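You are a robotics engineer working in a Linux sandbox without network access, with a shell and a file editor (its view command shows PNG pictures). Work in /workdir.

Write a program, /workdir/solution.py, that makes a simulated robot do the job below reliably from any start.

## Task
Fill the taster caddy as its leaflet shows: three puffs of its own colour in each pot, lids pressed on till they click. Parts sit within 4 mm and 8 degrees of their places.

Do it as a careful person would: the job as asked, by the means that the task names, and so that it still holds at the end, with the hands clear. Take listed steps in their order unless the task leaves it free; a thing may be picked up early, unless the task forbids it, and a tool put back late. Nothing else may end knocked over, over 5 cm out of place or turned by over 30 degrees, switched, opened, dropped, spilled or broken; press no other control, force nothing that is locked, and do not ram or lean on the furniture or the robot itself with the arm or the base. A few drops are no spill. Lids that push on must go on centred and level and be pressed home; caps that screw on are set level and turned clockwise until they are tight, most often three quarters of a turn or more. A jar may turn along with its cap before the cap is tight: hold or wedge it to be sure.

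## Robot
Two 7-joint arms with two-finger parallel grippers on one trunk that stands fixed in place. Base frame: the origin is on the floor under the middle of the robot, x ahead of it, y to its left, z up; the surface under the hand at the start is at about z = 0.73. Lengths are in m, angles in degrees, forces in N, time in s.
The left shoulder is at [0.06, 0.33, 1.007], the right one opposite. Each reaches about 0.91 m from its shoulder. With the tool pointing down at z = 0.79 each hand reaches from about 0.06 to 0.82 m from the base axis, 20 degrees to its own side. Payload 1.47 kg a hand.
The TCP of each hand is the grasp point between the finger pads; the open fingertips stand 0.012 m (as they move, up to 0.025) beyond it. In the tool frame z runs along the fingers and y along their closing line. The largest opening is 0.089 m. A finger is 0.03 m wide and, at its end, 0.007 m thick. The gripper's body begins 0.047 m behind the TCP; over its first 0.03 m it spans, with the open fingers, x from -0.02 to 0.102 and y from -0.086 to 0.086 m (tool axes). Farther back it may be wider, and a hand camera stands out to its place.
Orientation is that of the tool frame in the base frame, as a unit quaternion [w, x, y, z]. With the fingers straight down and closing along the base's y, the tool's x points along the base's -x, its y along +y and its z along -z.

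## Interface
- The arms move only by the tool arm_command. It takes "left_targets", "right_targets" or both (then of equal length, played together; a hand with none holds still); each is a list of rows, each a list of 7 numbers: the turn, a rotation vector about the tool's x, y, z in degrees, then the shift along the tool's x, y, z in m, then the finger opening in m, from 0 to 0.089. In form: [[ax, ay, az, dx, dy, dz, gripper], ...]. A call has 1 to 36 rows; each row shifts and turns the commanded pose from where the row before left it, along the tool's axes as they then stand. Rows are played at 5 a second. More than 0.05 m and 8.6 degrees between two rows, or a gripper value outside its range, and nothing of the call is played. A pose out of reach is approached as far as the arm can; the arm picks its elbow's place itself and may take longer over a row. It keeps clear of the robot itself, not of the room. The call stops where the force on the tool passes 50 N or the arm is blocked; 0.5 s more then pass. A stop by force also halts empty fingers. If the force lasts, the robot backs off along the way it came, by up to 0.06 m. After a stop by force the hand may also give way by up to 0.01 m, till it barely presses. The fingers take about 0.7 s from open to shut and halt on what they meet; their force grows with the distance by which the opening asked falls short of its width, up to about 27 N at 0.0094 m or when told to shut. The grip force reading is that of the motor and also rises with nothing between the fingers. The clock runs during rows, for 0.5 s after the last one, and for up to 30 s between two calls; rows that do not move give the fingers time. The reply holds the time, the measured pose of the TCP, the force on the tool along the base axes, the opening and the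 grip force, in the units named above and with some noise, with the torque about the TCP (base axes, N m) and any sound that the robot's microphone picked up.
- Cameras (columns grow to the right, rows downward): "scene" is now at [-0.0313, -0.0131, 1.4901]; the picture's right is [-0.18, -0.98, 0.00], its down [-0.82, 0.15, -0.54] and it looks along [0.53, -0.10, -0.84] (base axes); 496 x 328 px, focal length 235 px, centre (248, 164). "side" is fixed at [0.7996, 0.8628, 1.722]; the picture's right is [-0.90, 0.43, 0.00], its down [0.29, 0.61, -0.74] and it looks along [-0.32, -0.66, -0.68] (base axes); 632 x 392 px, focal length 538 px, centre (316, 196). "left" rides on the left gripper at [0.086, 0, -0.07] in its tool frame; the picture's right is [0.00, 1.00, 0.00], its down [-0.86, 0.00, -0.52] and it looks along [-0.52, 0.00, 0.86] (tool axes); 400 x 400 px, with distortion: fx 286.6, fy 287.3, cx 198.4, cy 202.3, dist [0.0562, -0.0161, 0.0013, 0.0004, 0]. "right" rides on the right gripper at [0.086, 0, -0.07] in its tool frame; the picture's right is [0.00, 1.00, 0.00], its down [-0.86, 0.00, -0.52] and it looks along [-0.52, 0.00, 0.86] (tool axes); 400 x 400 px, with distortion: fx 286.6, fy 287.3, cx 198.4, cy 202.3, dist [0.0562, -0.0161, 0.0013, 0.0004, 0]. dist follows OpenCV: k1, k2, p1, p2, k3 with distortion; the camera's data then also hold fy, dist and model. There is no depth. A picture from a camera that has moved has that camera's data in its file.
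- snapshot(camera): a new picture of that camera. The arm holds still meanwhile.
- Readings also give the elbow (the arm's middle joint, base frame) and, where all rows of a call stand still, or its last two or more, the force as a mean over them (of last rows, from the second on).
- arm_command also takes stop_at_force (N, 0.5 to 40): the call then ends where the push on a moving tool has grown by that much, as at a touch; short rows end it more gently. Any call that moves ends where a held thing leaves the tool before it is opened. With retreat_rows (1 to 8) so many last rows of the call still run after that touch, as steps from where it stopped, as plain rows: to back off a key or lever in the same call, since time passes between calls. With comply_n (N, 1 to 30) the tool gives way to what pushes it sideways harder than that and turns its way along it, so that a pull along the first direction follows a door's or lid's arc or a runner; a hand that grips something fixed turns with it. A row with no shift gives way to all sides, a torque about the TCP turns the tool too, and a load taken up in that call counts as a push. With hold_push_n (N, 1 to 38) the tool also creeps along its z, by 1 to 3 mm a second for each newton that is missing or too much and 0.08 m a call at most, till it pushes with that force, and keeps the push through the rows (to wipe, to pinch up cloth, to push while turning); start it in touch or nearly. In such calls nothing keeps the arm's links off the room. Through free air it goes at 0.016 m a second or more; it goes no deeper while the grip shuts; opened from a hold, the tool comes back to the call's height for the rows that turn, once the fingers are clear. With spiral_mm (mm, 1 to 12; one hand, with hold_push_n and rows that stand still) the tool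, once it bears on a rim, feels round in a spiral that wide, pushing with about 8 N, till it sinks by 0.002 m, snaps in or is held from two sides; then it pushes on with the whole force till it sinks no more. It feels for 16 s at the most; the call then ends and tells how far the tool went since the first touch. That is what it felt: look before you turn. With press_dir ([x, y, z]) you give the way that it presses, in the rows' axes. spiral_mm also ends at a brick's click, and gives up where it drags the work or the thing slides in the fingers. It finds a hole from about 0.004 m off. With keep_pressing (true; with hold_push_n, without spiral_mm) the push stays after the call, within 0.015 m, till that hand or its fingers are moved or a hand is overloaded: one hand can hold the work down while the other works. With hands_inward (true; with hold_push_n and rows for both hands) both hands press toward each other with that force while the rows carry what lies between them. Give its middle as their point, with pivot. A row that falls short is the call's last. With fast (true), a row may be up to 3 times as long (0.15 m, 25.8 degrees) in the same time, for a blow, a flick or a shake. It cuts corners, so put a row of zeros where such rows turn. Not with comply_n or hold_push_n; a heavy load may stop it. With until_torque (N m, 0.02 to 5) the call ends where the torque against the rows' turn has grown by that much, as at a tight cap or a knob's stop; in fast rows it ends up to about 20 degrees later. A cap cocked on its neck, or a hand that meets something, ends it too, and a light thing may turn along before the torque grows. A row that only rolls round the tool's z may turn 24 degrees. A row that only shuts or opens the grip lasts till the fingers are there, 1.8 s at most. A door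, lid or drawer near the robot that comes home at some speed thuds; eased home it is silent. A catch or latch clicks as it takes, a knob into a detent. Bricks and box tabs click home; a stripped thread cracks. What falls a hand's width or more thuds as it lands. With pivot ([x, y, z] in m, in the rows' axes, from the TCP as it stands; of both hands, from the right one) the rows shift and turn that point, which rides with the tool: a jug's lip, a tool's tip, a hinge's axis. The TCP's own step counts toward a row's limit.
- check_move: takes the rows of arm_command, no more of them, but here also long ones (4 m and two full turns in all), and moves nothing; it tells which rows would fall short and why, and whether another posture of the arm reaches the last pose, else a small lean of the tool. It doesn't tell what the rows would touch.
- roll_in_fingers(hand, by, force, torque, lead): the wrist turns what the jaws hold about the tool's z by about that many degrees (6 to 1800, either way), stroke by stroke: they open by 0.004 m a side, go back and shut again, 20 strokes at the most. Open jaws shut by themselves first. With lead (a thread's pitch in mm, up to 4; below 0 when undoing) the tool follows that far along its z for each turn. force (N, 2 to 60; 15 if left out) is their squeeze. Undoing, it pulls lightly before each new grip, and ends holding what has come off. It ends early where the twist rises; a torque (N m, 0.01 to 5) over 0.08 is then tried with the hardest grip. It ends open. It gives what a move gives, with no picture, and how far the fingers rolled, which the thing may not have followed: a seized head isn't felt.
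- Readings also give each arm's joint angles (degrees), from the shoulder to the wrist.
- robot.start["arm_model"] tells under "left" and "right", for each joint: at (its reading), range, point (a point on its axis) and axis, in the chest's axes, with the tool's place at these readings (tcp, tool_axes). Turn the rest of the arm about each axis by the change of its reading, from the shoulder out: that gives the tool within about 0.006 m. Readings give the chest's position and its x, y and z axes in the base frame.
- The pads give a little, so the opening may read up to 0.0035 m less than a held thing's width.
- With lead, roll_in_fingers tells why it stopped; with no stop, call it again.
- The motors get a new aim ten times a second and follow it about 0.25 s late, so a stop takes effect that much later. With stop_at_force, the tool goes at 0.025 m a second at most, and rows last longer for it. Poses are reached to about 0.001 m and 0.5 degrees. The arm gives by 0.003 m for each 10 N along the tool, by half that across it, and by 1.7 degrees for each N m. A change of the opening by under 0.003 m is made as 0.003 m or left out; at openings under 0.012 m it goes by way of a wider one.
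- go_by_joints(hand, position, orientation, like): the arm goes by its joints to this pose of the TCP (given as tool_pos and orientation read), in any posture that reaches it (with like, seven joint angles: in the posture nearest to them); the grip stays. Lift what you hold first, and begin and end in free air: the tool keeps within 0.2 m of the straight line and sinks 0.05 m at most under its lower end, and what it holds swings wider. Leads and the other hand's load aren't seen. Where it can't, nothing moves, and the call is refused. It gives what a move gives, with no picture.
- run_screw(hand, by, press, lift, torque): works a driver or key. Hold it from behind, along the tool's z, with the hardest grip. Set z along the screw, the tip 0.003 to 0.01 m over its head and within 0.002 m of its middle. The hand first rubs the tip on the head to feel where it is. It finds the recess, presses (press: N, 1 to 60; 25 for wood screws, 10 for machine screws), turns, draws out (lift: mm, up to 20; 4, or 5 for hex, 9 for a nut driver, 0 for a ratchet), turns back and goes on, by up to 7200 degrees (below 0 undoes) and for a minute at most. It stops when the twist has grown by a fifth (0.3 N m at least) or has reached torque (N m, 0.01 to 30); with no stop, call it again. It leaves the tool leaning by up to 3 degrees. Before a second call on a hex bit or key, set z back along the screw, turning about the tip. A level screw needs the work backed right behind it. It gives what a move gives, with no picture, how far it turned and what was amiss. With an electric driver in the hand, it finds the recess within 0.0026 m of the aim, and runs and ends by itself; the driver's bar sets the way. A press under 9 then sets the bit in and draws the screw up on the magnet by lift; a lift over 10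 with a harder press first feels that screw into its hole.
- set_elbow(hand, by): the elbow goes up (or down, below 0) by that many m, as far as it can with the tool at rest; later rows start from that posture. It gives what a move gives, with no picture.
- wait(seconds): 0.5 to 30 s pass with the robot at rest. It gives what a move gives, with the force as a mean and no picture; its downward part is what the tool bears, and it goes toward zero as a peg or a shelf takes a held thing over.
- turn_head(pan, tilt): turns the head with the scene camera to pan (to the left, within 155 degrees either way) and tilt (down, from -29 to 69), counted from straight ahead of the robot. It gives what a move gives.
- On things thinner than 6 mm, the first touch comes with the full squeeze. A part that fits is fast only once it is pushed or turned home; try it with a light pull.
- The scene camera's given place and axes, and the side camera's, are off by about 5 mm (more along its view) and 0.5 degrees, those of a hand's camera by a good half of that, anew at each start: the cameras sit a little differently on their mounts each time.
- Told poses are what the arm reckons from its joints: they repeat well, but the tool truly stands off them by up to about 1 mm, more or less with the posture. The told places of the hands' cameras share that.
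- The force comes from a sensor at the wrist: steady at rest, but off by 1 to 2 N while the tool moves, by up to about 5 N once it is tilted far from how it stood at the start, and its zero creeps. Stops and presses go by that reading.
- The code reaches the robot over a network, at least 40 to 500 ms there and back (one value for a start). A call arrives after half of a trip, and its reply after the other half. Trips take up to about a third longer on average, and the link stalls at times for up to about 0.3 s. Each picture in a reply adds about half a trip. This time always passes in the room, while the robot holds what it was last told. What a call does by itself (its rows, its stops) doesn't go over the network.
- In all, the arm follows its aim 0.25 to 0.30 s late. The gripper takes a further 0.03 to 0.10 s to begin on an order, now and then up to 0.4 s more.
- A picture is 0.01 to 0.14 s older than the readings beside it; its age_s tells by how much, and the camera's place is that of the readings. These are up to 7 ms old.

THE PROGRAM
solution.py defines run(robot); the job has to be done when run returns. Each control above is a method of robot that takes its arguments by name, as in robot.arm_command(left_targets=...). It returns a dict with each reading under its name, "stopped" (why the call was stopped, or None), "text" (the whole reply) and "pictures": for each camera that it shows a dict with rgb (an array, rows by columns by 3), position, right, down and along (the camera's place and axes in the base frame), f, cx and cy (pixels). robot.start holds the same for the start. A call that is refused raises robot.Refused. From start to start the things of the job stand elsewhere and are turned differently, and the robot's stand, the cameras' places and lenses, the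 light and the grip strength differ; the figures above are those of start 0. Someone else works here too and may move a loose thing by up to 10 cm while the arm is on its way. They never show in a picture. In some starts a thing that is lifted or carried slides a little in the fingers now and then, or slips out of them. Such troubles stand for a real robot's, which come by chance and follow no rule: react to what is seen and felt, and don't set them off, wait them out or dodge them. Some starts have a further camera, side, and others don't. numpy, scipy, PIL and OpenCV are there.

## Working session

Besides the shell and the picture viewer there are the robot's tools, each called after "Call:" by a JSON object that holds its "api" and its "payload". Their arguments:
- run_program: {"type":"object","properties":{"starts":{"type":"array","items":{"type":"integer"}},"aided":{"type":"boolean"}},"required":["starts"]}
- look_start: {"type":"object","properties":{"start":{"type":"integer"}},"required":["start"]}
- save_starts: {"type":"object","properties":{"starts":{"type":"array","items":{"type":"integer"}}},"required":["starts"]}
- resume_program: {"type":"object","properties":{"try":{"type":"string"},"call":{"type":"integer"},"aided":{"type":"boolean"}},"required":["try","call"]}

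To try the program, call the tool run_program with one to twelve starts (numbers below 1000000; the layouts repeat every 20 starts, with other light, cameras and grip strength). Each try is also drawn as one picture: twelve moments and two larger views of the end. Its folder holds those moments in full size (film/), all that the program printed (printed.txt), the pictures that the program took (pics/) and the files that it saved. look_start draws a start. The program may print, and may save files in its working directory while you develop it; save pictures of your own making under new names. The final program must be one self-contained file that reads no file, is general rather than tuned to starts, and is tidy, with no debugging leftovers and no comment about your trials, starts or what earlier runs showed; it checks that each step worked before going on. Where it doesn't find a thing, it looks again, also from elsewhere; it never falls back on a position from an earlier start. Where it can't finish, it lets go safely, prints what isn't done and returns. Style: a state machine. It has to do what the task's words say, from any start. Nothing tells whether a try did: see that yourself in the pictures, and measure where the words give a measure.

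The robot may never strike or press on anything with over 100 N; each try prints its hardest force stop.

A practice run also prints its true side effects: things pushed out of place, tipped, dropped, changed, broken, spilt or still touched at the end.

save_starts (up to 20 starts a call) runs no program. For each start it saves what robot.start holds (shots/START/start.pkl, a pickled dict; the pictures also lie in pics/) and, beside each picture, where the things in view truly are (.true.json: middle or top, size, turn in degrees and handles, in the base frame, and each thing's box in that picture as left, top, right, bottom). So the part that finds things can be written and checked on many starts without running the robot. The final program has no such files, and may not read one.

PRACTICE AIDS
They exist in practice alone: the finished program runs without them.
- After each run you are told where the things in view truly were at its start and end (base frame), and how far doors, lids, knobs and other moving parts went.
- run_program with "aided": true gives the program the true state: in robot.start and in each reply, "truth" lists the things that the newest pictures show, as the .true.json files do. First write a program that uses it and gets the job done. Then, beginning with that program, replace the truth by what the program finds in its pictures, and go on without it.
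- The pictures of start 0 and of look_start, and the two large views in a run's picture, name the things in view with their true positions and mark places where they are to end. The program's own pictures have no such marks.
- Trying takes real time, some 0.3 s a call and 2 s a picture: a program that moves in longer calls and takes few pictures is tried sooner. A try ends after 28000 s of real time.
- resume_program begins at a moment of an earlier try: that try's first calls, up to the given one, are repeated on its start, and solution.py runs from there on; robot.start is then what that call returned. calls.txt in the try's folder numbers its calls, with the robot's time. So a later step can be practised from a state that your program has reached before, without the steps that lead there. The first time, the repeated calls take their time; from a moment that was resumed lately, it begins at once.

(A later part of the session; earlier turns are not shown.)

```bash
cd /workdir; cat src/2_vision.py; cat dev/exp4.py; cat build.sh
```

```text
# ---------------------------------------------------------------- seeing colours

HUES = {'yellow': (34, 64, 0.30), 'red': (-15, 22, 0.30), 'green': (66, 170, 0.17),
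        'purple': (215, 280, 0.16), 'pink': (-48, -18, 0.22), 'wood': (21, 38, 0.30)}
PUFF_HUES = {'red': (-15, 25), 'yellow': (25, 58), 'green': (58, 120)}
TINTS = {'yellow': (0.5, 0.5, -1), 'red': (1, -0.5, -0.5), 'green': (-0.5, 1, -0.5),
         'purple': (-0.5, -0.5, 1), 'wood': (1, 0, -1), 'pink': (1, -1, 0), 'puff': (0.1, 0.2, -1),
         'pale': (0.5, 0.5, 0), 'grey': (1 / 3, 1 / 3, 1 / 3)}


def white_point(view):
    """The camera's colour cast, from the brighter of the pale pixels."""
    top = view.raw.max(-1)
    pale = (top - view.raw.min(-1) < 0.3 * top) & (top < 250)
    if pale.sum() < 500:
        return np.ones(3)
    pixels = view.raw[pale & (top >= np.median(top[pale]))]
    return np.median(pixels / pixels.mean(-1, keepdims=True), 0)


def colour_mask(view, colour):
    """For each pixel, from 0 to 1, how surely it has this colour."""
    if colour == 'puff' and colour not in view.masks:
        view.masks[colour] = np.clip(tint(view, 'yellow') / (tint(view, 'grey') + 6) / 0.14 - 1, 0, 1)
    elif colour not in view.masks:
        hue, saturation, value = cv2.split(cv2.cvtColor(cv2.GaussianBlur(view.rgb, (0, 0), 0.9), cv2.COLOR_RGB2HSV))
        low, high, least = HUES[colour]
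        inside = (high - low) / 2 - np.abs(wrap(hue - (low + high) / 2))
        strength = saturation * value / (value + 8)
        view.masks[colour] = (np.clip(inside / 4 + 0.5, 0, 1) * np.clip(2 * strength / least - 1.5, 0, 1)).astype('f4')
    return view.masks[colour]


def tint(view, colour):
    """A mix of the channels that is zero on anything grey and keeps its edges in place under blur."""
    if ('tint', colour) not in view.masks:
        view.masks['tint', colour] = cv2.GaussianBlur(view.rgb @ np.float32(TINTS[colour]), (0, 0), 0.7)
    return view.masks['tint', colour]


def sample(image, pixels):
    flat = np.asarray(pixels, np.float32).reshape(-1, 2)
    padded = np.vstack([flat, np.zeros((-len(flat) % 256 + 256, 2), np.float32)]).reshape(-1, 256, 2)
    values = cv2.remap(image, padded, None, cv2.INTER_LINEAR, borderValue=0)
    return values.ravel()[:len(flat)].reshape(np.shape(pixels)[:-1])


# ---------------------------------------------------------------- shapes

WELLS = {'yellow': 0.076, 'red': 0.0, 'green': -0.076}
CADDY_FLOOR = 0.7423
POT = lathe((0.0255, 0.018), (0.022, -0.018))
LID = lathe((0.0274, 0.0053), (0.0284, 0.0038), (0.0282, -0.0055))
PUFF = lathe((0.0059, 0.008), (0.0071, 0.005), (0.0074, 0.0), (0.0071, -0.005), (0.0059, -0.008))
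BAND = ((0.0248, 0.0085, 1), (0.0236, -0.0037, -1))
DOT = circle(0.014, 0.0)
CADDY_SIZE = (-0.050, 0.0742, 0.125)
CADDY_WALL = ((0.0, 0.015), (0.0007, -0.0045))
SIGN = grid((-0.0015, 0.0015), np.linspace(-0.035, 0.035, 7), (-0.035, 0.035))
STANDING = make_pose(np.zeros(3), 0, (0, 90))  # from a sign that lies flat, its top toward x, to the same sign as it stands
BOWL = lathe((0.1175, 0.0375), (0.1175, 0.0355), (0.090, 0.0))
LEAFLET_HALF, LEAFLET_LEAN = 0.215, np.radians(30)


def silhouette(body):
    """The outline of a convex body: its points, their tangents and their outward directions."""
    def outline(pose, view):
        pixels = view.project(to_world(pose, body)).astype(np.float32)
        order = cv2.convexHull(pixels, returnPoints=False).ravel()
        order = np.r_[order, order[0]]
        length = np.r_[0, np.cumsum(np.linalg.norm(np.diff(pixels[order], axis=0), axis=1) + 1e-6)]
        marks = np.linspace(0, length[-1], int(np.clip(length[-1] / 2, 16, 90)), endpoint=False)
        piece = np.searchsorted(length, marks, 'right') - 1
        along = body[order[piece + 1]] - body[order[piece]]
        points = body[order[piece]] + along * ((marks - length[piece]) / np.diff(length)[piece])[:, None]
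        return points, along, points - body.mean(0)
    return outline


def crown(pose, view):
    """The outline of a lid on its pot, without the lower edge, which runs into the pot's label."""
    points, along, outward = silhouette(LID)(pose, view)
    kept = points[:, 2] > -0.005
    return points[kept], along[kept], outward[kept]


def band_edges(pose, view):
    """The upper and lower edge of a pot's label, where the camera sees it from outside."""
    eye, ring = to_local(pose, view.at), circle(1.0, 0.0, 90)
    ring = ring[(ring - 0.1 * UP) @ eye - 0.024 > 0.16 * np.linalg.norm(eye)]
    points = np.vstack([ring * radius + height * UP for radius, height, _ in BAND])
    return points, np.cross(points, UP), np.repeat([way * UP for _, _, way in BAND], len(ring), 0)


def caddy_edges(pose, view):
    """The caddy's outline: on each side the rim, or the foot where the camera sees the wall from outside."""
    eye, sides = to_local(pose, view.at), []
    for out, rim, span in ((toward(0), CADDY_SIZE[1], (-0.115, 0.115)), (toward(180), -CADDY_SIZE[0], (-0.115, 0.115)),
                           (toward(90), CADDY_SIZE[2], (-0.064, 0.04)), (toward(270), CADDY_SIZE[2], (-0.04, 0.064))):
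        edges = [(rim - inset, height) for inset, height in CADDY_WALL]
        reach, height = max(edges, key=lambda edge: (edge[0] - eye @ out) / (eye[2] - edge[1]))
        along = np.cross(UP, out)
        sides += [(out * reach + along * s + UP * height, along, out - UP * (eye @ out - reach) / eye[2])
                  for s in np.arange(*span, 0.005)]
    return tuple(np.array(column) for column in zip(*sides))


def sign_border(pose, view):
    """The red frame on the face of the sign that the camera sees."""
    face = np.copysign(0.0015, to_local(pose, view.at)[0])
    across, upward = np.linspace(-0.028, 0.028, 20), np.linspace(-0.012, 0.028, 15)
    points = np.vstack([grid([face], across, [0.0318, -0.0155]), grid([face], [0.0318, -0.0318], upward)])
    along = np.repeat([[0, 1, 0], [0, 0, 1]], [40, 30], 0)
    return points, along, points


def flat_border(pose, view):
    """The same frame, on a sign that lies flat."""
    return tuple(to_world(STANDING, vectors) for vectors in sign_border(compose(pose, STANDING), view))


class Feature:
    """An outline with a colour on its inner side."""

    def __init__(self, outline, colour, mix=None):
        self.outline, self.colour, self.mix = outline, colour, mix or colour

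    def strength(self, view, pixels):
        """For profiles across the outline, in half pixels: how much each spot looks like it."""
        level, mask = sample(tint(view, self.mix), pixels), sample(colour_mask(view, self.colour), pixels)
        purity = level / (sample(tint(view, 'grey'), pixels) + 10)
        fall = level[:, 4:-8] - level[:, 8:-4]
        inner = np.maximum(mask[:, 3:-9], mask[:, 1:-11])
        return fall * inner * (purity[:, 12:] < 0.55 * purity[:, 1:-11])

    def match(self, pose, view, reach):
        """Looks for the outline up to `reach` pixels off. Gives points, normals, places found and the count in view."""
        points, along, outward = self.outline(pose, view)
        if not len(points):
            return points, np.zeros((0, 2)), np.zeros((0, 2)), 0
        pixels, ahead, beside = (view.project(to_world(pose, points + 1e-4 * d / np.linalg.norm(d, axis=1)[:, None] * on))
                                 for d, on in ((along, 0), (along, 1), (outward, 1)))
        normals = (ahead - pixels)[:, ::-1] * [1, -1]
        normals *= np.sign(((beside - pixels) * normals).sum(1))[:, None] / (np.linalg.norm(normals, axis=1)[:, None] + 1e-9)
        offsets = np.arange(-int(2 * reach) - 6, int(2 * reach) + 7) / 2
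        profiles = pixels[:, None] + offsets[:, None] * normals[:, None]
        free = sample(view.free, profiles)
        free = (free[:, 2:-10] > 0.99) & (free[:, 10:-2] > 0.99)
        strength, offsets = self.strength(view, profiles) * free, offsets[6:-6]
        best = np.argmax(strength * (1 - 0.5 * (offsets / reach) ** 2), 1)
        peak = strength[np.arange(len(best)), best]
        weights = np.clip(strength - 0.5 * peak[:, None], 0, None) * (np.abs(offsets - offsets[best][:, None]) <= 2)
        shift = (weights * offsets).sum(1) / (weights.sum(1) + 1e-9)
        seen = free[:, len(offsets) // 2]
        found = seen & (peak > max(2.5, 0.12 * np.percentile(peak, 85)))
        return points[found], normals[found], (pixels + shift[:, None] * normals)[found], seen.sum()


class Blot(Feature):
    """The outline of a puff, which is darker in blue than any ground it may lie on."""

    def strength(self, view, pixels):
        level, mask = sample(tint(view, self.mix), pixels), sample(colour_mask(view, self.colour), pixels)
        return (level[:, 4:-8] - level[:, 8:-4]) * np.maximum(mask[:, 2:-10], mask[:, :-12]) * (1 - mask[:, 12:])


class Lip(Feature):
    """A pale edge with a colour on its outer side."""

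    def strength(self, view, pixels):
        level, mask = sample(tint(view, 'pale'), pixels), sample(colour_mask(view, self.colour), pixels)
        return (level[:, 4:-8] - level[:, 8:-4]) * (0.2 + np.minimum(mask[:, 10:-2], mask[:, 12:]))


class Line(Feature):
    """A thin coloured line on a pale ground."""

    def strength(self, view, pixels):
        level = sample(tint(view, self.mix), pixels)
        return level[:, 6:-6] - np.maximum(level[:, :-12], level[:, 12:])


class Fit:
    """Fits a pose to the outlines in some views; with `remount`, the camera's place on the hand too.

    `spread` tells how far each number of the pose may lie from the guess. Afterwards `support` holds,
    for each view, the share of the visible outline that was found, and `count` how many points that is.
    """

    def __init__(self, features, views, guess, spread, reach=0.008, remount=False):
        self.features, self.views, self.remount = features, views, remount
        self.guess = np.r_[guess, np.zeros(6 * remount)]
        self.spread = np.r_[spread, [0.003, 0.003, 0.005] * remount, [0.4] * 3 * remount]
        self.state = self.guess.copy()
        for shrink in (1, 1, 0.6, 0.4, 0.25, 0, 0):
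            reaches = [max(2.5, shrink * reach * view.scale(self.state)) for view in views]
            self.matches = [(index, feature.match(self.state[:6], view, reaches[index]))
                            for index, view in enumerate(views) for feature in features]
            for _ in range(3):
                self.improve(np.mean(reaches) / 4)
        self.pose, self.mount = self.state[:6], self.state[6:]
        self.count, visible = np.zeros(len(views)), np.zeros(len(views))
        for (index, match), miss in zip(self.matches, self.misses(self.state)):
            self.count[index] += (np.abs(miss) < 1.2).sum()
            visible[index] += match[3]
        self.support = self.count / np.maximum(visible, 8)

    def misses(self, state):
        if self.remount:
            for view in self.views:
                view.remount(state[6:])
        axes = frame(state)
        return [((self.views[index].project(points @ axes.T + state[:3]) - found) * normals).sum(1)
                for index, (points, normals, found, _) in self.matches]

    def improve(self, tolerance):
        miss = np.concatenate(self.misses(self.state))
        nudges = np.diag(self.spread * 1e-3)
        slopes = np.array([np.concatenate(self.misses(self.state + nudge)) - miss for nudge in nudges]).T * 1e3
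        weight = 1 / (1 + (miss / tolerance) ** 2) ** 2
        normal = slopes.T @ (slopes * weight[:, None]) + np.eye(len(self.state))
        pull = slopes.T @ (miss * weight) + (self.state - self.guess) / self.spread
        self.state = self.state - np.linalg.solve(normal, pull) * self.spread


DOTS = [Feature(silhouette(DOT + [0, y, 0]), colour) for colour, y in WELLS.items()]
CADDY = [Feature(caddy_edges, 'purple')]
RIM = [Feature(silhouette(BOWL), 'pink')]
MOUTH = [Lip(silhouette(circle(0.0255, 0.018)), 'purple')]
FLAT = np.array([0.02, 0.02, 0.0003, 0.05, 0.05, 0.05])
TURNED = np.array([0.02, 0.02, 0.0003, 0.05, 0.05, 10.0])


# ---------------------------------------------------------------- finding things

def patches(view, colour, z):
    """The patches of a colour at the level z, largest first: area, middle, yaw across them and length."""
    mask = cv2.morphologyEx(np.uint8(colour_mask(view, colour) * view.free > 0.5), cv2.MORPH_CLOSE, np.ones((3, 3)))
    found = []
    for contour in cv2.findContours(mask, cv2.RETR_EXTERNAL, cv2.CHAIN_APPROX_NONE)[0]:
        if len(contour) > 15:
            points = np.float32(view.ground(contour, z)[:, :2] * 1000)
            middle, (first, second), angle = cv2.minAreaRect(points)
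            found.append((cv2.contourArea(points) / 1e6, np.r_[np.array(middle) / 1000, z],
                          (angle + 90 * (first < second)) % 180 - 90, max(first, second) / 1000))
    return sorted(found, key=lambda patch: -patch[0])


def share(view, colour, pixels, hidden=0):
    """For each row of pixels, the share that has this colour; pixels out of sight count as `hidden`."""
    free = sample(view.free, pixels)
    return (sample(colour_mask(view, colour), pixels) * free + hidden * (1 - free)).mean(1)


def disc_score(view, colour, centres, axes, radius, half):
    """How well a round body of this colour, and nothing larger, explains the picture at each centre."""
    ring = circle(radius, 0.0, 16)
    near = (view.at - centres) @ axes @ ring.T / radius > radius
    rim = (ring + np.where(near, -half, half)[..., None] * UP) @ axes.T
    inner, outer = (view.project(centres[:, None] + size * rim) for size in (0.72, 1.2 + 0.003 / radius))
    return share(view, colour, inner) - share(view, colour, outer, hidden=1)


def band_score(view, colour, centres, axes):
    """How well a pot's label explains the picture at each centre."""
    facing = np.arctan2(*((view.at - centres) @ axes)[:, 1::-1].T)[:, None] + np.radians(np.arange(-56, 57, 14))
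    arc = np.stack([np.cos(facing), np.sin(facing), 0 * facing], -1) * 0.0243
    above, *inside, below = (view.project(centres[:, None] + (arc + height * UP) @ axes.T)
                             for height in (0.015, 0.0065, 0.0025, -0.0015, -0.011))
    return share(view, colour, np.hstack(inside)) - np.maximum(*(share(view, colour, zone, hidden=1) for zone in (above, below)))


def lettering(view, pose):
    """How well a flat sign at this pose shows its red word at the top and nothing red below; positive if it does."""
    zones = (grid(np.linspace(*span, 7), np.linspace(-half, half, 19), [0.0015])
             for span, half in (((0.015, 0.025), 0.018), ((-0.01, 0.008), 0.026)))
    redness = tint(view, 'red') / (tint(view, 'grey') + 10)
    word, rest = (sample(redness, view.project(to_world(pose, zone))) for zone in zones)
    return min(word.mean(), 0.35) - 1.3 * np.percentile(np.abs(rest), 85) - 0.04


def red_frames(view):
    """Rough poses of a sign that has fallen, from red lines with four corners."""
    ridge = cv2.morphologyEx(tint(view, 'red'), cv2.MORPH_TOPHAT, np.ones((7, 7))) / (tint(view, 'grey') + 10)
    corners = grid((0.0318, -0.0155), (-0.0318, 0.0318), [0.0015])[[0, 2, 3, 1]]
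    lens = np.r_[np.c_[np.diag(view.focal), view.centre], [UP]]
    for least in (0.03, 0.06):
        for contour in cv2.findContours(np.uint8(ridge * view.free > least), cv2.RETR_LIST, cv2.CHAIN_APPROX_SIMPLE)[0]:
            hull = cv2.convexHull(contour)
            found = cv2.approxPolyDP(hull, 0.035 * cv2.arcLength(hull, True), True).astype(float)
            for first in range(4) if len(found) == 4 and cv2.contourArea(hull) > 600 else ():
                _, spin, at = cv2.solvePnP(corners, np.roll(found, first, 0), lens, view.dist, flags=cv2.SOLVEPNP_SQPNP)
                yield pose_of(view.at + view.axes @ at.ravel(), view.axes @ cv2.Rodrigues(spin)[0])


def guesses(view, kind, colour, allowed, most, lift=0.0, lean=0):
    """Rough poses at which the view may show a thing of this kind and colour, best first."""
    if kind.name == 'flat sign':
        found = [pose for pose in red_frames(view) if abs(pose[2] - BOARD - 0.02) < 0.06 and allowed(pose[None, :3])[0]]
        return sorted(found, key=lambda pose: -lettering(view, pose))[:most]
    if kind.name == 'sign':
        found = [make_pose(middle + 0.029 * UP, yaw) for area, middle, yaw, length in patches(view, 'wood', BOARD + 0.006)
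                 if 0.0005 < area < 0.003 and 0.07 < length < 0.11 and gap(middle, view.at) < 0.4]
        return [pose for pose in found if allowed(pose[None, :3])[0]][:most]
    colour = 'puff' if kind.name == 'puff' else colour
    rows, columns = np.nonzero((colour_mask(view, colour) * view.free)[::2, ::2] > 0.5)
    if len(rows) < 6:
        return []
    level = BOARD + kind.half + 0.004 * (kind.name == 'puff') + lift
    seeds = view.ground(2 * np.c_[columns, rows], level + kind.radius * (lean > 50))
    if kind.name == 'pot' and lean < 50:
        away = (seeds - view.at) * [1, 1, 0]
        seeds += 0.026 * away / np.linalg.norm(away, axis=1)[:, None]
    pitch = kind.radius / 9 + 0.0005
    cells = np.unique(np.round(seeds[:, :2] / pitch), axis=0) * pitch
    centres = np.c_[cells, np.full(len(cells), level)]
    ranges = np.linalg.norm(view.at - centres, axis=1)
    centres = centres[allowed(centres) & (ranges < 0.46) & (view.at[2] - level > 0.42 * ranges)]
    if not len(centres):
        return []
    tilts = [lean * toward(way)[:2] for way in range(0, 360, 15)] if lean else [(0, 0)]
    if kind.name == 'pot' and not lean:
        tilts += [(16, 0), (-16, 0), (0, 16), (0, -16)]
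    frames = [frame(make_pose(np.zeros(3), 0, tilt)) for tilt in tilts]
    if kind.name == 'pot':
        scores = np.array([band_score(view, colour, centres, axes) - 0.05 * any(tilt) for tilt, axes in zip(tilts, frames)])
    else:
        scores = np.array([disc_score(view, colour, centres, axes, kind.radius, kind.half) for axes in frames])
    found = []
    while len(found) < most and scores.max() > 0.35:
        tilt, cell = np.unravel_index(scores.argmax(), scores.shape)
        found.append(make_pose(centres[cell], 0, tilts[tilt]))
        scores[:, np.linalg.norm(centres - centres[cell], axis=1) < 1.8 * kind.radius] = 0
    return found


def right_way_round(views, pot):
    """The pot's pose, or the one turned end for end about its label: that whose clear body shows better."""
    def contrast(pose, view):
        points, _, outward = silhouette(POT)(pose, view)
        pixels = [view.project(to_world(pose, points + step * outward)) for step in (-0.04, 0.04)]
        inner, outer = (sample(tint(view, 'grey'), side) for side in pixels)
        return np.mean(np.minimum(np.abs(inner - outer) / (inner + outer + 10), 0.06) * sample(view.free, pixels[0]))

    def worth(pose):
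        mouth_rise = np.clip(90 - slope(pose), -8, 8) if abs(90 - slope(pose)) < 30 else 0
        return np.mean([contrast(pose, view) for view in views]) + 0.0004 * mouth_rise

    return max(pot, compose(pot, make_pose((BAND[0][1] + BAND[1][1]) * UP, 0, (180, 0))), key=worth)


def spot_leaflet(view, caddy):
    """Where the white leaflet leans behind the caddy, as seen from the caddy; None if its edges don't show."""
    def border(inset):
        half, foot = LEAFLET_HALF - inset, max(inset, -0.008)
        sheet = np.linspace([(0.02, half), (0.02, -half), (foot, -0.2)], [(0.16, half), (0.16, -half), (foot, 0.2)], 20, axis=1)
        return sheet @ [[np.sin(LEAFLET_LEAN), 0, np.cos(LEAFLET_LEAN)], [0, 1, 0]]

    def contrast(pose):
        inner, *outer = (sample(tint(view, 'grey'), view.project(to_world(pose, edge))) for edge in borders)
        return np.median(1 - np.max(outer, 0) / (inner + 1), axis=1).min()

    borders, view = [border(inset) for inset in (0.006, -0.008, -0.02, -0.035)], view.seen_from(caddy)
    best = max((make_pose([x, y, TABLE - CADDY_FLOOR], yaw) for x in np.arange(0.15, 0.23, 0.005)
                for y in np.arange(-0.15, 0.15, 0.005) for yaw in range(-6, 7, 2)), key=contrast)
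    return best if contrast(best) > 0.22 else None


def puff_colour(view, pose):
    """The colour of a puff, from the pixels of it that the ground has tinged least."""
    pixels = view.project(pose[:3] + np.vstack([PUFF * 0.8, PUFF * 0.6]))
    rgb = np.stack([sample(view.rgb[..., channel], pixels) for channel in range(3)], -1)
    purest = np.argsort(-(rgb @ TINTS['yellow']) / (rgb.mean(1) + 25))[:len(rgb) // 3]
    hue = wrap(cv2.cvtColor(rgb[purest].mean(0)[None, None], cv2.COLOR_RGB2HSV)[0, 0, 0])
    return next((colour for colour, (low, high) in PUFF_HUES.items() if low <= hue < high), None)


def puffs_in(view, pot, colour):
    """The places of the puffs in a pot that is seen from above: the fewest that cover what is coloured on its floor."""
    cells = grid(*[np.arange(-0.02, 0.0201, 0.0005)] * 2, [-0.005])
    cells = to_world(pot, cells[np.hypot(cells[:, 0], cells[:, 1]) < 0.0185])
    red, green, blue = (sample(view.rgb[..., channel], view.project(cells)) for channel in range(3))
    spots = np.float32(cells[np.maximum(red, green) > (1.3 if colour == 'green' else 1.9) * blue + 4])
    for count in range(1, 5) if len(spots) > 120 else ():
        _, owners, middles = cv2.kmeans(spots, count, None, (cv2.TERM_CRITERIA_MAX_ITER, 30, 0), 8, cv2.KMEANS_PP_CENTERS)
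        if np.mean(np.linalg.norm(spots - middles[owners.ravel()], axis=1) > 0.0098) < 0.04:
            return [make_pose(middle) for middle in middles]
    return []


@dataclass(frozen=True, eq=False)
class Kind:
    """A kind of part: its shape, how it is gripped and how freely its pose is fitted."""
    name: str
    body: np.ndarray
    radius: float
    half: float
    width: float  # between the pads, when held
    ask: float  # the opening that grips it
    clear: float  # the opening that clears it
    depth: float  # of the fingertips under its top
    entry: float  # how far it goes into its seat
    spread: tuple = (0.02, 0.02, 0.004, 10, 10, 0.05)
    rests: tuple = ((0.0, 0),)  # how it may come to rest: how much higher than usual, and at what tilt


POTS = Kind('pot', POT, 0.0255, 0.018, width=0.049, ask=0.0455, clear=0.061, depth=0.014, entry=0.010,
            rests=((0.0, 0), (0.006, 85), (0.014, 0), (0.013, 32), (0.018, 85)))
LIDS = Kind('lid', LID, 0.0285, 0.0053, width=0.0567, ask=0.053, clear=0.068, depth=0.009, entry=0.007,
            rests=((0.0, 0), (-0.008, 0), (0.034, 0), (0.012, 22), (0.023, 45)))
PUFFS = Kind('puff', PUFF, 0.0075, 0.008, width=0.0145, ask=0.0125, clear=0.024, depth=0.011, entry=0.005,
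             spread=(0.02, 0.02, 0.001, 0.5, 0.5, 0.05))
SIGNS = Kind('sign', SIGN, 0.040, 0.035, width=0.003, ask=0.0, clear=0.016, depth=0.018, entry=0.016,
             spread=(0.02, 0.02, 0.002, 3, 3, 15))
FLATS = Kind('flat sign', to_world(STANDING, SIGN), 0.050, 0.0015, width=0.070, ask=0.067, clear=0.077, depth=0.008,
             entry=0.005, spread=(0.02, 0.02, 0.01, 10, 10, 15))


class Part:
    """A pot, lid, puff or the sign, with its pose where that is known."""

    def __init__(self, kind, colour):
        self.kind, self.colour, self.pose = kind, colour, None
        self.placed = self.fallen = False

    def __str__(self):
        return f'{"a" if self.kind is PUFFS else "the"} {self.colour} {self.kind.name}' if self.is_round() else 'the sign'

    def is_round(self):
        return self.kind not in (SIGNS, FLATS)

    def feature(self, pose):
        """The outline by which the part is known at this pose."""
        if self.kind is PUFFS:
            return Blot(silhouette(PUFF), 'puff')
        if self.kind is LIDS:
            return Feature(crown if pose[2] > BOARD + 0.03 else silhouette(LID), self.colour)
        if self.kind is POTS:
            return Feature(band_edges, self.colour)
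        return Line(sign_border if self.kind is SIGNS else flat_border, self.colour)

    def points(self):
        return to_world(self.pose, self.kind.body)

    def toppled(self):
        return self.kind is POTS and slope(self.pose) > 50

    def fit(self, views, guess, spread=None, reach=0.008):
        """The part's pose in these views, or None unless the last of them shows it there."""
        spread = self.kind.spread if spread is None else spread
        fit = Fit([self.feature(guess)], views, guess, spread, min(reach, 0.6 * self.kind.radius))
        if self.kind is PUFFS:
            good = fit.support[-1] >= 0.5 and fit.count[-1] >= 9 and self.colour == puff_colour(views[-1], fit.pose)
        elif self.kind is FLATS:
            good = fit.support[-1] >= 0.75 and fit.count[-1] >= 36 and lettering(views[-1], fit.pose) > 0
        else:
            good = fit.support[-1] >= 0.6 and fit.count[-1] >= 24
        return fit.pose if good else None

    def spot(self, view, allowed, anyhow=False):
        """A pose, in the allowed region, at which one view shows such a part, or None; `anyhow` it may have fallen."""
        for rest in self.kind.rests[:None if anyhow else 1]:
            for guess in guesses(view, self.kind, self.colour, allowed, 14 if self.kind is PUFFS else 3, *rest):
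                pose = guess if self.kind is SIGNS else self.fit([view], guess)
                if pose is not None and slope(pose - guess) < 30 and allowed(pose[None, :3])[0]:
                    return pose
        return None

# ---- experiment: drops of the sign
_run = run
def run(robot):
    rng = np.random.default_rng(int(abs(robot.start['right_tool_pos'][0]) * 1e4) + SEED)
    carry, choose, done = Job.carry, Job.choose, {'n': 0}
    def choose2(job):
        for p in job.bench.puffs:
            if not p.placed: p.placed, p.pose = True, None
        return choose(job)
    def carry2(job):
        part, hand, b = job.part, job.hand, job.bench
        if done['n'] >= DROPS or part.kind is not SIGNS: return carry(job)
        done['n'] += 1; job.setbacks = 0; job.refuted = []
        stance = job.plan_stance(); above = shifted(stance, (part.kind.entry + 0.014) * UP)
        if done['n'] > 1: job.go(hand.wound(hand_for(shifted(b.holder, 0.03 * UP), job.hold)))
        path = job.route(above); f = rng.uniform(0.1, 1.0)
        mid = path[0] + f * (path[1] - path[0])
        n = len(hand.rows([path[0], mid], 0.03))
        rows = hand.rows([path[0], mid, path[1]], 0.03)[:n + 2] + hand.rest(3)
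        for r in rows[n - 2:]: r[6] = 0.008
        hand.play(rows); hand.grip = 0.008
        LOG('DROPPED', part, round(f, 2)); job.mind_hold(); LOG('still held'); return carry(job)
    Job.carry, Job.choose = carry2, choose2
    _run(robot)
SEED, DROPS = 0, 4
#!/bin/sh
cd /workdir
if [ "$1" = final ]; then cat src/*.py > solution.py; else cat src/*.py dev/hook.py > solution.py; fi
python3 -c "import ast;ast.parse(open('solution.py').read())" && wc -l solution.py
```

```bash
cd /workdir; for s in 41 42 45 47 49; do echo == $s; sed -n '/DROPPED/,$p' runs/028_start$s/log.txt | grep -v '   feel' | grep -v '^.*recover the' | cut -c1-170 | head -48; done
```

```text
== 41
[353 548s] DROPPED the sign 0.6
[353 548s] !! CARRY, the sign: it slipped out of the fingers
[358 555s]    MOVED taster sign [0.724, -0.33, 0.773] -> [0.744, -0.217, 0.739] tilt 90
[358 555s] locate the sign -> SEARCH #57 at [ 0.6895 -0.1299  0.7773] err [-54.5  87.1  38.3] tilt 0/90
[365 564s] search the sign -> LOCATE #59 at [ 0.7448 -0.2193  0.7368] err [ 0.8 -2.3 -2.2] tilt 0/90
[371 572s] locate the sign -> GRASP #61 at [ 0.7439 -0.2171  0.7393] err [-0.1 -0.1  0.3] tilt 1/90
[384 594s] grasp the sign -> SET_RIGHT #62  right hand [  -0.    1. -180.] w 0.07 hold [ -0.4   0.  -19. ] [ -0.2   0.5 180. ]
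[393 611s] set_right the sign -> LOCATE #62 
[396 614s]    MOVED taster sign [0.744, -0.217, 0.739] -> [0.616, -0.29, 0.739] tilt 90
[399 618s] locate the sign -> GRASP #64 at [ 0.6158 -0.29    0.7392] err [-0.2  0.   0.2] tilt 1/90
[415 642s] grasp the sign -> HAND_OVER #65  right hand [   0.    0. -240.] w 0.07 hold [  0.5   0.  -18.9] [ -0.3   0.  359.9]
[418 647s]    inhand [-0.2 -0.1  0.5] [-0.1  0.8]
[427 671s] hand_over the sign -> CARRY #66  left hand [-37. -25.  34.] w 0.0028 hold [  0.    0.  -41.7] [ -0.   0. -90.]
[427 671s] !! CARRY, the sign: its place is out of reach
[427 671s] !! CARRY, the sign: its place is out of reach
[427 671s] !! CARRY, the sign: its place is out of reach
[427 671s] !! CARRY, the sign: its place is out of reach
[427 671s] !! PUT_BACK, the sign: no way to set it down
[427 671s] !! CARRY, the sign: its place is out of reach
[427 671s] !! PUT_BACK, the sign: no way to set it down
[427 671s] !! CARRY, the sign: its place is out of reach
[427 671s] !! PUT_BACK, the sign: no way to set it down
[427 671s] !! CARRY, the sign: its place is out of reach
[427 671s] !! PUT_BACK, the sign: no way to set it down
[427 671s] !! CARRY, the sign: its place is out of reach
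[427 671s] !! PUT_BACK, the sign: no way to set it down
[427 671s] !! PUT_BACK, the sign: no way to set it down
[427 671s] !! PUT_BACK, the sign: no way to set it down
[427 671s] !! PUT_BACK, the sign: no way to set it down
[427 671s] !! PUT_BACK, the sign: no way to set it down
[427 671s] !! PUT_BACK, the sign: no way to set it down
[427 671s] !! PUT_BACK, the sign: no way to set it down
[427 671s] !! PUT_BACK, the sign: no way to set it down
[427 671s] !! PUT_BACK, the sign: no way to set it down
[427 671s] !! PUT_BACK, the sign: no way to set it down
[432 688s] !! Not in place: the sign
[432 688s] end 66 pictures
== 42
[365 553s] DROPPED the sign 0.65
[365 553s] !! CARRY, the sign: it slipped out of the fingers
[370 560s]    MOVED taster sign [0.674, -0.23, 0.773] -> [0.693, -0.115, 0.739] tilt 90
[370 560s] locate the sign -> SEARCH #62 at [ 0.6347 -0.0092  0.7773] err [-58.3 105.8  38.3] tilt 0/90
[397 601s] search the sign -> LOCATE #70 at [ 0.6916 -0.1141  0.7382] err [-1.4  0.9 -0.8] tilt 1/90
[403 609s] locate the sign -> GRASP #72 at [ 0.6912 -0.1141  0.7399] err [-1.8  0.9  0.9] tilt 1/90
[417 628s] grasp the sign -> HAND_OVER #73  right hand [ 0.  2. -0.] w 0.0697 hold [  0.1   0.  -18.2] [-0.3 -0.3  0.1]
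[419 634s]    stopped stopped in row 24 (right hand): the held thing left the tool; the comm w 0.0697
[419 634s] !! HAND_OVER, the sign: it slipped out of the fingers
[424 640s]    MOVED taster sign [0.693, -0.115, 0.739] -> [0.523, -0.018, 0.757] tilt 106
[427 645s] locate the sign -> GRASP #75 at [ 0.5211 -0.0168  0.7576] err [-1.9  1.2  0.6] tilt 22/106
[427 645s] !! GRASP, the sign: no way to grip it
[435 655s] locate the sign -> GRASP #77 at [ 0.5209 -0.017   0.7575] err [-2.1  1.   0.5] tilt 22/106
[435 655s] !! GRASP, the sign: no way to grip it
[443 665s] locate the sign -> GRASP #79 at [ 0.521  -0.0173  0.757 ] err [-2.   0.7 -0. ] tilt 22/106
[443 665s] !! GRASP, the sign: no way to grip it
[451 675s] locate the sign -> GRASP #81 at [ 0.521  -0.0169  0.7573] err [-2.   1.1  0.3] tilt 21/106
[451 675s] !! GRASP, the sign: no way to grip it
[459 685s] locate the sign -> GRASP #83 at [ 0.5208 -0.0171  0.757 ] err [-2.2  0.9 -0. ] tilt 21/106
[459 685s] !! GRASP, the sign: no way to grip it
[467 695s] locate the sign -> GRASP #85 at [ 0.5208 -0.0169  0.7573] err [-2.2  1.1  0.3] tilt 21/106
[467 695s] !! GRASP, the sign: no way to grip it
[475 706s] locate the sign -> GRASP #87 at [ 0.5209 -0.0169  0.7573] err [-2.1  1.1  0.3] tilt 21/106
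[475 706s] !! GRASP, the sign: no way to grip it
[478 713s] !! Not in place: the sign
[478 713s] end 87 pictures
== 45
[349 515s] DROPPED the sign 0.8
[349 515s] !! CARRY, the sign: it slipped out of the fingers
[351 518s] check the sign -> LOCATE #56 at [0.5323 0.1195 0.7774] err [-41.7 249.5   4.4] tilt 0/2
[354 522s]    MOVED taster sign [0.574, -0.13, 0.773] -> [0.509, -0.019, 0.753] tilt 90
[357 526s] locate the sign -> SEARCH #58 at [0.5323 0.1195 0.7774] err [ 23.3 138.5  24.4] tilt 0/90
[361 531s] search the sign -> LOCATE #59 at [ 0.5105 -0.0195  0.7513] err [ 1.5 -0.5 -1.7] tilt 22/90
[367 538s] locate the sign -> GRASP #61 at [ 0.5089 -0.0196  0.7531] err [-0.1 -0.6  0.1] tilt 23/90
[382 558s] grasp the sign -> SET_RIGHT #61  right hand [-13.   0. -90.] w 0.0701 hold [ -0.4   0.  -12.1] [ -0.2  36.  270. ]
[389 571s] set_right the sign -> LOCATE #61 
[392 573s]    MOVED taster sign [0.509, -0.019, 0.753] -> [0.465, -0.09, 0.739] tilt 90
[395 577s] locate the sign -> GRASP #63 at [ 0.4647 -0.0903  0.7398] err [-0.3 -0.3  0.8] tilt 1/90
[409 594s] !! GRASP, the sign: it is not between the fingers
[417 603s] locate the sign -> GRASP #66 at [ 0.4647 -0.0898  0.7397] err [-0.3  0.2  0.7] tilt 1/90
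[431 621s]    stopped stopped in row 2 (right hand): the held thing left the tool; the comma w 0.0763
[431 621s] !! GRASP, the sign: it is not between the fingers
[439 630s] locate the sign -> GRASP #69 at [ 0.4634 -0.0891  0.7397] err [-0.6 -0.1  0.7] tilt 1/90
[453 647s] !! GRASP, the sign: it is not between the fingers
[461 656s] locate the sign -> GRASP #72 at [ 0.4636 -0.0888  0.7401] err [-0.4  0.2  1.1] tilt 1/90
[472 672s]    stopped stopped in row 2 (right hand): the held thing left the tool; the comma w 0.0772
[472 672s] !! GRASP, the sign: it is not between the fingers
[480 680s] locate the sign -> GRASP #75 at [ 0.4635 -0.0891  0.7394] err [-0.5 -1.1  0.4] tilt 1/90
[490 694s] !! GRASP, the sign: it is not between the fingers
[498 702s] locate the sign -> GRASP #78 at [ 0.4633 -0.0887  0.7401] err [-0.7 -0.7  1.1] tilt 2/90
[512 720s] !! GRASP, the sign: it is not between the fingers
[520 729s] locate the sign -> GRASP #81 at [ 0.4634 -0.0883  0.7396] err [ 0.4 -0.3  0.6] tilt 1/90
[534 747s] !! GRASP, the sign: it is not between the fingers
[537 755s] !! Not in place: the sign
[537 755s] end 82 pictures
== 47
[362 578s] DROPPED the sign 0.17
[362 578s] !! CARRY, the sign: it slipped out of the fingers
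[367 585s] locate the sign -> SEARCH #64 at [ 0.5081 -0.086   0.773 ] err [-16.9  94.    0. ] tilt 0/4
[374 594s] search the sign -> LOCATE #66 at [ 0.532  -0.1874  0.7652] err [ 7.  -7.4 -7.8] tilt 85/4
[377 597s] locate the sign -> GRASP #67 at [ 0.5256 -0.18    0.7719] err [ 0.6  0.  -1.1] tilt 4/4
[389 618s] grasp the sign -> CARRY #67  right hand [ -0.   4. -90.] w 0.0028 hold [ -0.1   0.  -42.6] [ 0.5  0.1 89.9]
[392 623s] DROPPED the sign 0.46
[392 623s] !! CARRY, the sign: it slipped out of the fingers
[397 631s]    MOVED taster sign [0.525, -0.18, 0.773] -> [0.518, -0.127, 0.773] tilt 8
[400 638s] locate the sign -> SEARCH #69 at [ 0.4954 -0.0099  0.7773] err [-22.6 117.1   4.3] tilt 0/8
[434 692s] search the sign -> LOCATE #79 at [ 0.5318 -0.1335  0.7657] err [13.8 -6.5 -7.3] tilt 78/8
[437 696s] locate the sign -> GRASP #80 at [ 0.5183 -0.1273  0.7717] err [ 0.3 -0.3 -1.3] tilt 7/8
[451 719s] grasp the sign -> CARRY #80  right hand [ -0.   7. -91.] w 0.0028 hold [ -0.2   0.  -41.5] [-0.1 -0.1 90.2]
[454 725s] DROPPED the sign 0.84
[454 725s] !! CARRY, the sign: it slipped out of the fingers
[456 729s] check the sign -> LOCATE #80 at [0.4819 0.0701 0.7765] err [-36.1 197.1   3.5] tilt 0/8
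[459 733s]    MOVED taster sign [0.518, -0.127, 0.773] -> [0.477, -0.075, 0.751] tilt 90
[462 740s] locate the sign -> SEARCH #82 at [0.4819 0.0701 0.7765] err [  4.9 145.1  25.5] tilt 0/90
[466 747s] search the sign -> LOCATE #83 at [ 0.4757 -0.0741  0.749 ] err [-1.3  0.9 -2. ] tilt 20/90
[472 754s] locate the sign -> GRASP #85 at [ 0.4765 -0.0748  0.7503] err [-0.5  0.2 -0.7] tilt 20/90
[484 777s] grasp the sign -> SET_RIGHT #85  right hand [ 20.  -1. -91.] w 0.0703 hold [ -0.1   0.  -13.3] [ -0.1  -0.1 270.5]
[493 792s] set_right the sign -> LOCATE #85 
[496 795s]    MOVED taster sign [0.477, -0.075, 0.751] -> [0.415, -0.14, 0.739] tilt 90
[499 799s] locate the sign -> GRASP #87 at [ 0.4146 -0.1404  0.7385] err [-0.4 -0.4 -0.5] tilt 1/90
[499 799s] !! GRASP, the sign: no way to grip it
[507 810s] locate the sign -> GRASP #89 at [ 0.4146 -0.1405  0.7387] err [-0.4 -0.5 -0.3] tilt 1/90
[519 833s] !! GRASP, the sign: it is not between the fingers
[527 843s] locate the sign -> GRASP #92 at [ 0.4144 -0.1408  0.7386] err [-0.6 -0.8 -0.4] tilt 1/90
[527 843s] !! GRASP, the sign: no way to grip it
[535 854s] locate the sign -> GRASP #94 at [ 0.4147 -0.1407  0.7388] err [-0.3 -0.7 -0.2] tilt 1/90
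[545 868s] !! GRASP, the sign: it is not between the fingers
[553 878s] locate the sign -> GRASP #97 at [ 0.4145 -0.1407  0.7391] err [-0.5 -0.7  0.1] tilt 1/90
[568 901s] !! GRASP, the sign: it is not between the fingers
[576 911s] locate the sign -> GRASP #100 at [ 0.4149 -0.1409  0.7391] err [-0.1 -0.9  0.1] tilt 1/90
[590 931s] !! GRASP, the sign: it is not between the fingers
[598 942s] locate the sign -> GRASP #103 at [ 0.4156 -0.141   0.7391] err [-0.4  0.   0.1] tilt 1/90
[612 962s] !! GRASP, the sign: it is not between the fingers
[615 970s] !! Not in place: the sign
[615 970s] end 104 pictures
== 49
[338 488s] DROPPED the sign 0.5
[338 488s] !! CARRY, the sign: it slipped out of the fingers
[343 495s]    MOVED taster sign [0.574, -0.28, 0.773] -> [0.521, -0.203, 0.739] tilt 90
[346 501s] locate the sign -> SEARCH #58 at [ 0.5435 -0.105   0.7773] err [22.5 98.  38.3] tilt 0/90
[350 506s] search the sign -> LOCATE #59 at [ 0.5226 -0.2039  0.7379] err [ 1.6 -0.9 -1.1] tilt 0/90
[356 513s] locate the sign -> GRASP #61 at [ 0.5208 -0.2034  0.7399] err [-0.2 -0.4  0.9] tilt 1/90
[370 530s]    stopped stopped in row 1 (right hand): the held thing left the tool; the comma w 0.0768
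[370 530s] !! GRASP, the sign: it is not between the fingers
[378 539s] locate the sign -> GRASP #64 at [ 0.5176 -0.2028  0.7396] err [-0.4  0.2  0.6] tilt 1/90
[394 560s] grasp the sign -> SET_RIGHT #65  right hand [  1.   1. -90.] w 0.0701 hold [  0.1   0.  -18.6] [  0.3  -1.1 -90.4]
[403 574s] set_right the sign -> LOCATE #65 
[406 576s]    MOVED taster sign [0.518, -0.203, 0.739] -> [0.466, -0.24, 0.739] tilt 90
[409 580s] locate the sign -> GRASP #67 at [ 0.466  -0.2399  0.7398] err [-0.   0.1  0.8] tilt 1/90
[423 600s] !! GRASP, the sign: it is not between the fingers
[431 610s] locate the sign -> GRASP #70 at [ 0.4662 -0.2404  0.74  ] err [-0.8 -0.4  1. ] tilt 1/90
[442 625s] !! GRASP, the sign: it is not between the fingers
[450 634s] locate the sign -> GRASP #73 at [ 0.466  -0.2401  0.7397] err [-1.  -0.1  0.7] tilt 1/90
[460 648s] !! GRASP, the sign: it is not between the fingers
[468 658s] locate the sign -> GRASP #76 at [ 0.4664 -0.2401  0.7401] err [-0.6 -0.1  1.1] tilt 1/90
[484 678s]    stopped stopped in row 3 (right hand): the held thing left the tool; the comma w 0.0631
[484 678s] !! GRASP, the sign: it slipped out of the fingers
[492 687s] locate the sign -> GRASP #79 at [ 0.4665 -0.2402  0.7399] err [-0.5 -0.2  0.9] tilt 1/90
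[506 704s] !! GRASP, the sign: it is not between the fingers
[514 713s] locate the sign -> GRASP #82 at [ 0.4662 -0.2399  0.74  ] err [-0.8  0.1  1. ] tilt 1/90
[526 729s] !! GRASP, the sign: it is not between the fingers
[529 736s] !! Not in place: the sign
[529 736s] end 83 pictures
```

```bash
cd /workdir; cat dev/show.py; cat dev/hook.py; python3 dev/show.py 028_start42 73,74,75 3 1; cp /tmp/v/m.png /tmp/v/a.png; python3 dev/show.py 028_start43 64,65,85,86 4 1; python3 -c "
from PIL import Image
a=Image.open('/tmp/v/a.png');b=Image.open('/tmp/v/m.png')
c=Image.new('RGB',(max(a.width,b.width),a.height+b.height));c.paste(a,(0,0));c.paste(b,(0,a.height));c.save('/tmp/v/m.png')"; grep -l slipped runs/026_*/log.txt
```

```text
import sys
exec(open('/workdir/dev/data.py').read())
show(sys.argv[1], [int(a) for a in sys.argv[2].split(',')], int(sys.argv[3]) if len(sys.argv) > 3 else 4, scale=float(sys.argv[4]) if len(sys.argv) > 4 else 1)


# ---- development hook
import pickle as _pickle, builtins as _b, traceback as _tb, time as _time
np.set_printoptions(suppress=True, linewidth=200)
_NAMES = {('pot', 'yellow'): 'cheese pot', ('pot', 'red'): 'chilli pot', ('pot', 'green'): 'seaweed pot',
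          ('puff', 'yellow'): 'cheese puff', ('puff', 'red'): 'chilli puff', ('puff', 'green'): 'seaweed puff',
          ('lid', 'yellow'): 'yellow pot lid', ('lid', 'red'): 'red pot lid', ('lid', 'green'): 'green pot lid', ('sign', 'red'): 'taster sign', ('flat sign', 'red'): 'taster sign'}
class _Spy:
    def __init__(s, robot):
        s._r = robot; s.start = robot.start; s.Refused = robot.Refused; s.calls = 0; s.job = None; s.state = ''; s.truth = []; s.clock = 0
        s.log = open('log.txt', 'w', buffering=1); s.shots = open('shots.pkl', 'wb'); s.n = 0; s.seen = {}; s.jlog = open('joints.txt', 'w', buffering=1)
    def say(s, *a): s.log.write(f'[{s.calls} {s.clock:.0f}s] ' + ' '.join(map(str, a)) + '\n')
    def __getattr__(s, name):
        f = getattr(s._r, name)
        def call(**k):
            s.calls += 1
            r = f(**k); s.clock = r.get('clock', s.clock)
            if name in ('arm_command', 'set_elbow') and s.job:
                h = s.job.hand; s.jlog.write(f"{s.calls} {name[0]} {h.side} {r[h.side + '_tool_pos']} {r[h.side + '_joint angles']} {r[h.side + '_gripper_width']} {r[h.side + '_finger_force']} {r[h.side + '_wrist_force']}\n")
            if r.get('heard'): s.say('   heard', r['heard'])
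            if r.get('stopped') and 'as much as was asked' not in r['stopped']: s.say('   stopped', r['stopped'][:70], 'w', s.job.hand.width)
            if name == 'check_move' and 'fall short' in r['text']: s.say('   check', r['text'][:260].replace('\n', ' '))
            if name == 'snapshot':
                t = r.get('truth') or []; t = t['things'] if isinstance(t, dict) else t
                s.truth = t; j = s.job; h = j.hand; s.n += 1
                for a in t:
                    if 'puff' not in a['name']:
                        o = s.seen.get(a['name'])
                        if o and np.linalg.norm(np.subtract(o, a['centre'])) > 0.004 and not (j.part and _NAMES[j.part.kind.name, j.part.colour] == a['name'] and (j.hold is not None or s.state in ('LOCATE', 'CHECK') and s.after_insert)):
                            s.say('   MOVED', a['name'], o, '->', a['centre'], 'tilt', a['tilt'])
                        s.seen[a['name']] = a['centre']
                _pickle.dump(dict(n=s.n, call=s.calls, cam=k['camera'], pictures=r['pictures'], truth=t, pose=h.pose, width=h.width, side=h.side, mount=h.mount, white=h.white, state=s.state,
                                  part=j.part and j.bench.parts.index(j.part), hold=j.hold, poses=[(p.pose, p.placed) for p in j.bench.parts], caddy=j.bench.caddy, bowl=j.bench.bowl), s.shots); s.shots.flush()
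            return r
        return call
    after_insert = False
    def error(s, part):
        if part is None or part.pose is None: return ''
        c = [a for a in s.truth if a['name'] == _NAMES[part.kind.name, part.colour]]
        if not c: return f'at {part.pose.round(3)}'
        a = min(c, key=lambda a: np.linalg.norm(part.pose[:3] - a['centre']))
        return f"at {part.pose[:3].round(4)} err {((part.pose[:3] - a['centre']) * 1e3).round(1)} tilt {slope(part.pose):.0f}/{a['tilt']}"
def run(robot):
    spy = _Spy(robot); job = spy.job = Job(spy)
    def say(*a):
        spy.say('!!', *a)
    globals()['print'] = say; globals()['LOG'] = spy.say
    def wrap_state(name):
        f = getattr(job, name)
        def g():
            spy.state = name.upper(); r = f()
            if name == 'insert': spy.after_insert = True
            if name in ('choose', 'grasp'): spy.after_insert = False
            extra = ''
            if name in ('locate', 'carry', 'check', 'search'): extra = spy.error(job.part)
            if name == 'carry' and job.part.kind in (LIDS, PUFFS): extra += ' | pot ' + spy.error(job.bench.pots[job.part.colour])
            if name in ('grasp', 'carry', 'hand_over') and job.hold is not None: extra += f' {job.hand.side} hand {job.hand.pose[3:].round()} w {job.hand.width} hold {(job.hold[:3] * 1e3).round(1)} {job.hold[3:].round(1)}'
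            if name == 'check' and job.part.kind is PUFFS:
                pot = [a for a in spy.truth if a['name'] == _NAMES['pot', job.part.colour]]
                if pot: extra = 'IN ' + ' '.join(f"{((np.subtract(a['centre'], pot[0]['centre'])) * 1e3).round().astype(int)}t{a['tilt']}" for a in spy.truth if 'puff' in a['name'] and gap(a['centre'], pot[0]['centre']) < 0.03)
            if name == "survey": extra = ' '.join(str(p) for p in job.bench.parts if p.pose is None) + f' bowl {((job.bench.bowl - job.bench.caddy)[:2] * 1e3).round()} pics {spy.n}'
            if name != 'choose': spy.say(name, job.part or '', '->', r.name, f'#{spy.n}', extra)
            return r
        setattr(job, name, g)
    for st in State:
        if hasattr(job, st.name.lower()): wrap_state(st.name.lower())
    feel = Hand.feel
    def feel2(h, pose, **k):
        r = feel(h, pose, **k); spy.say('   feel', ((h.pose - pose)[:3] * 1e3).round(1), 'f', h.force); return r
    Hand.feel = feel2
    try: job.run()
    except Exception:
        spy.say(_tb.format_exc()); _b.print('CRASH', _tb.format_exc()[-300:])
    spy.say('end', spy.n, 'pictures'); _b.print(sum(p.placed for p in job.bench.parts), 'of 16')
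runs/026_start40/log.txt
runs/026_start46/log.txt
runs/026_start50/log.txt
runs/026_start51/log.txt
```

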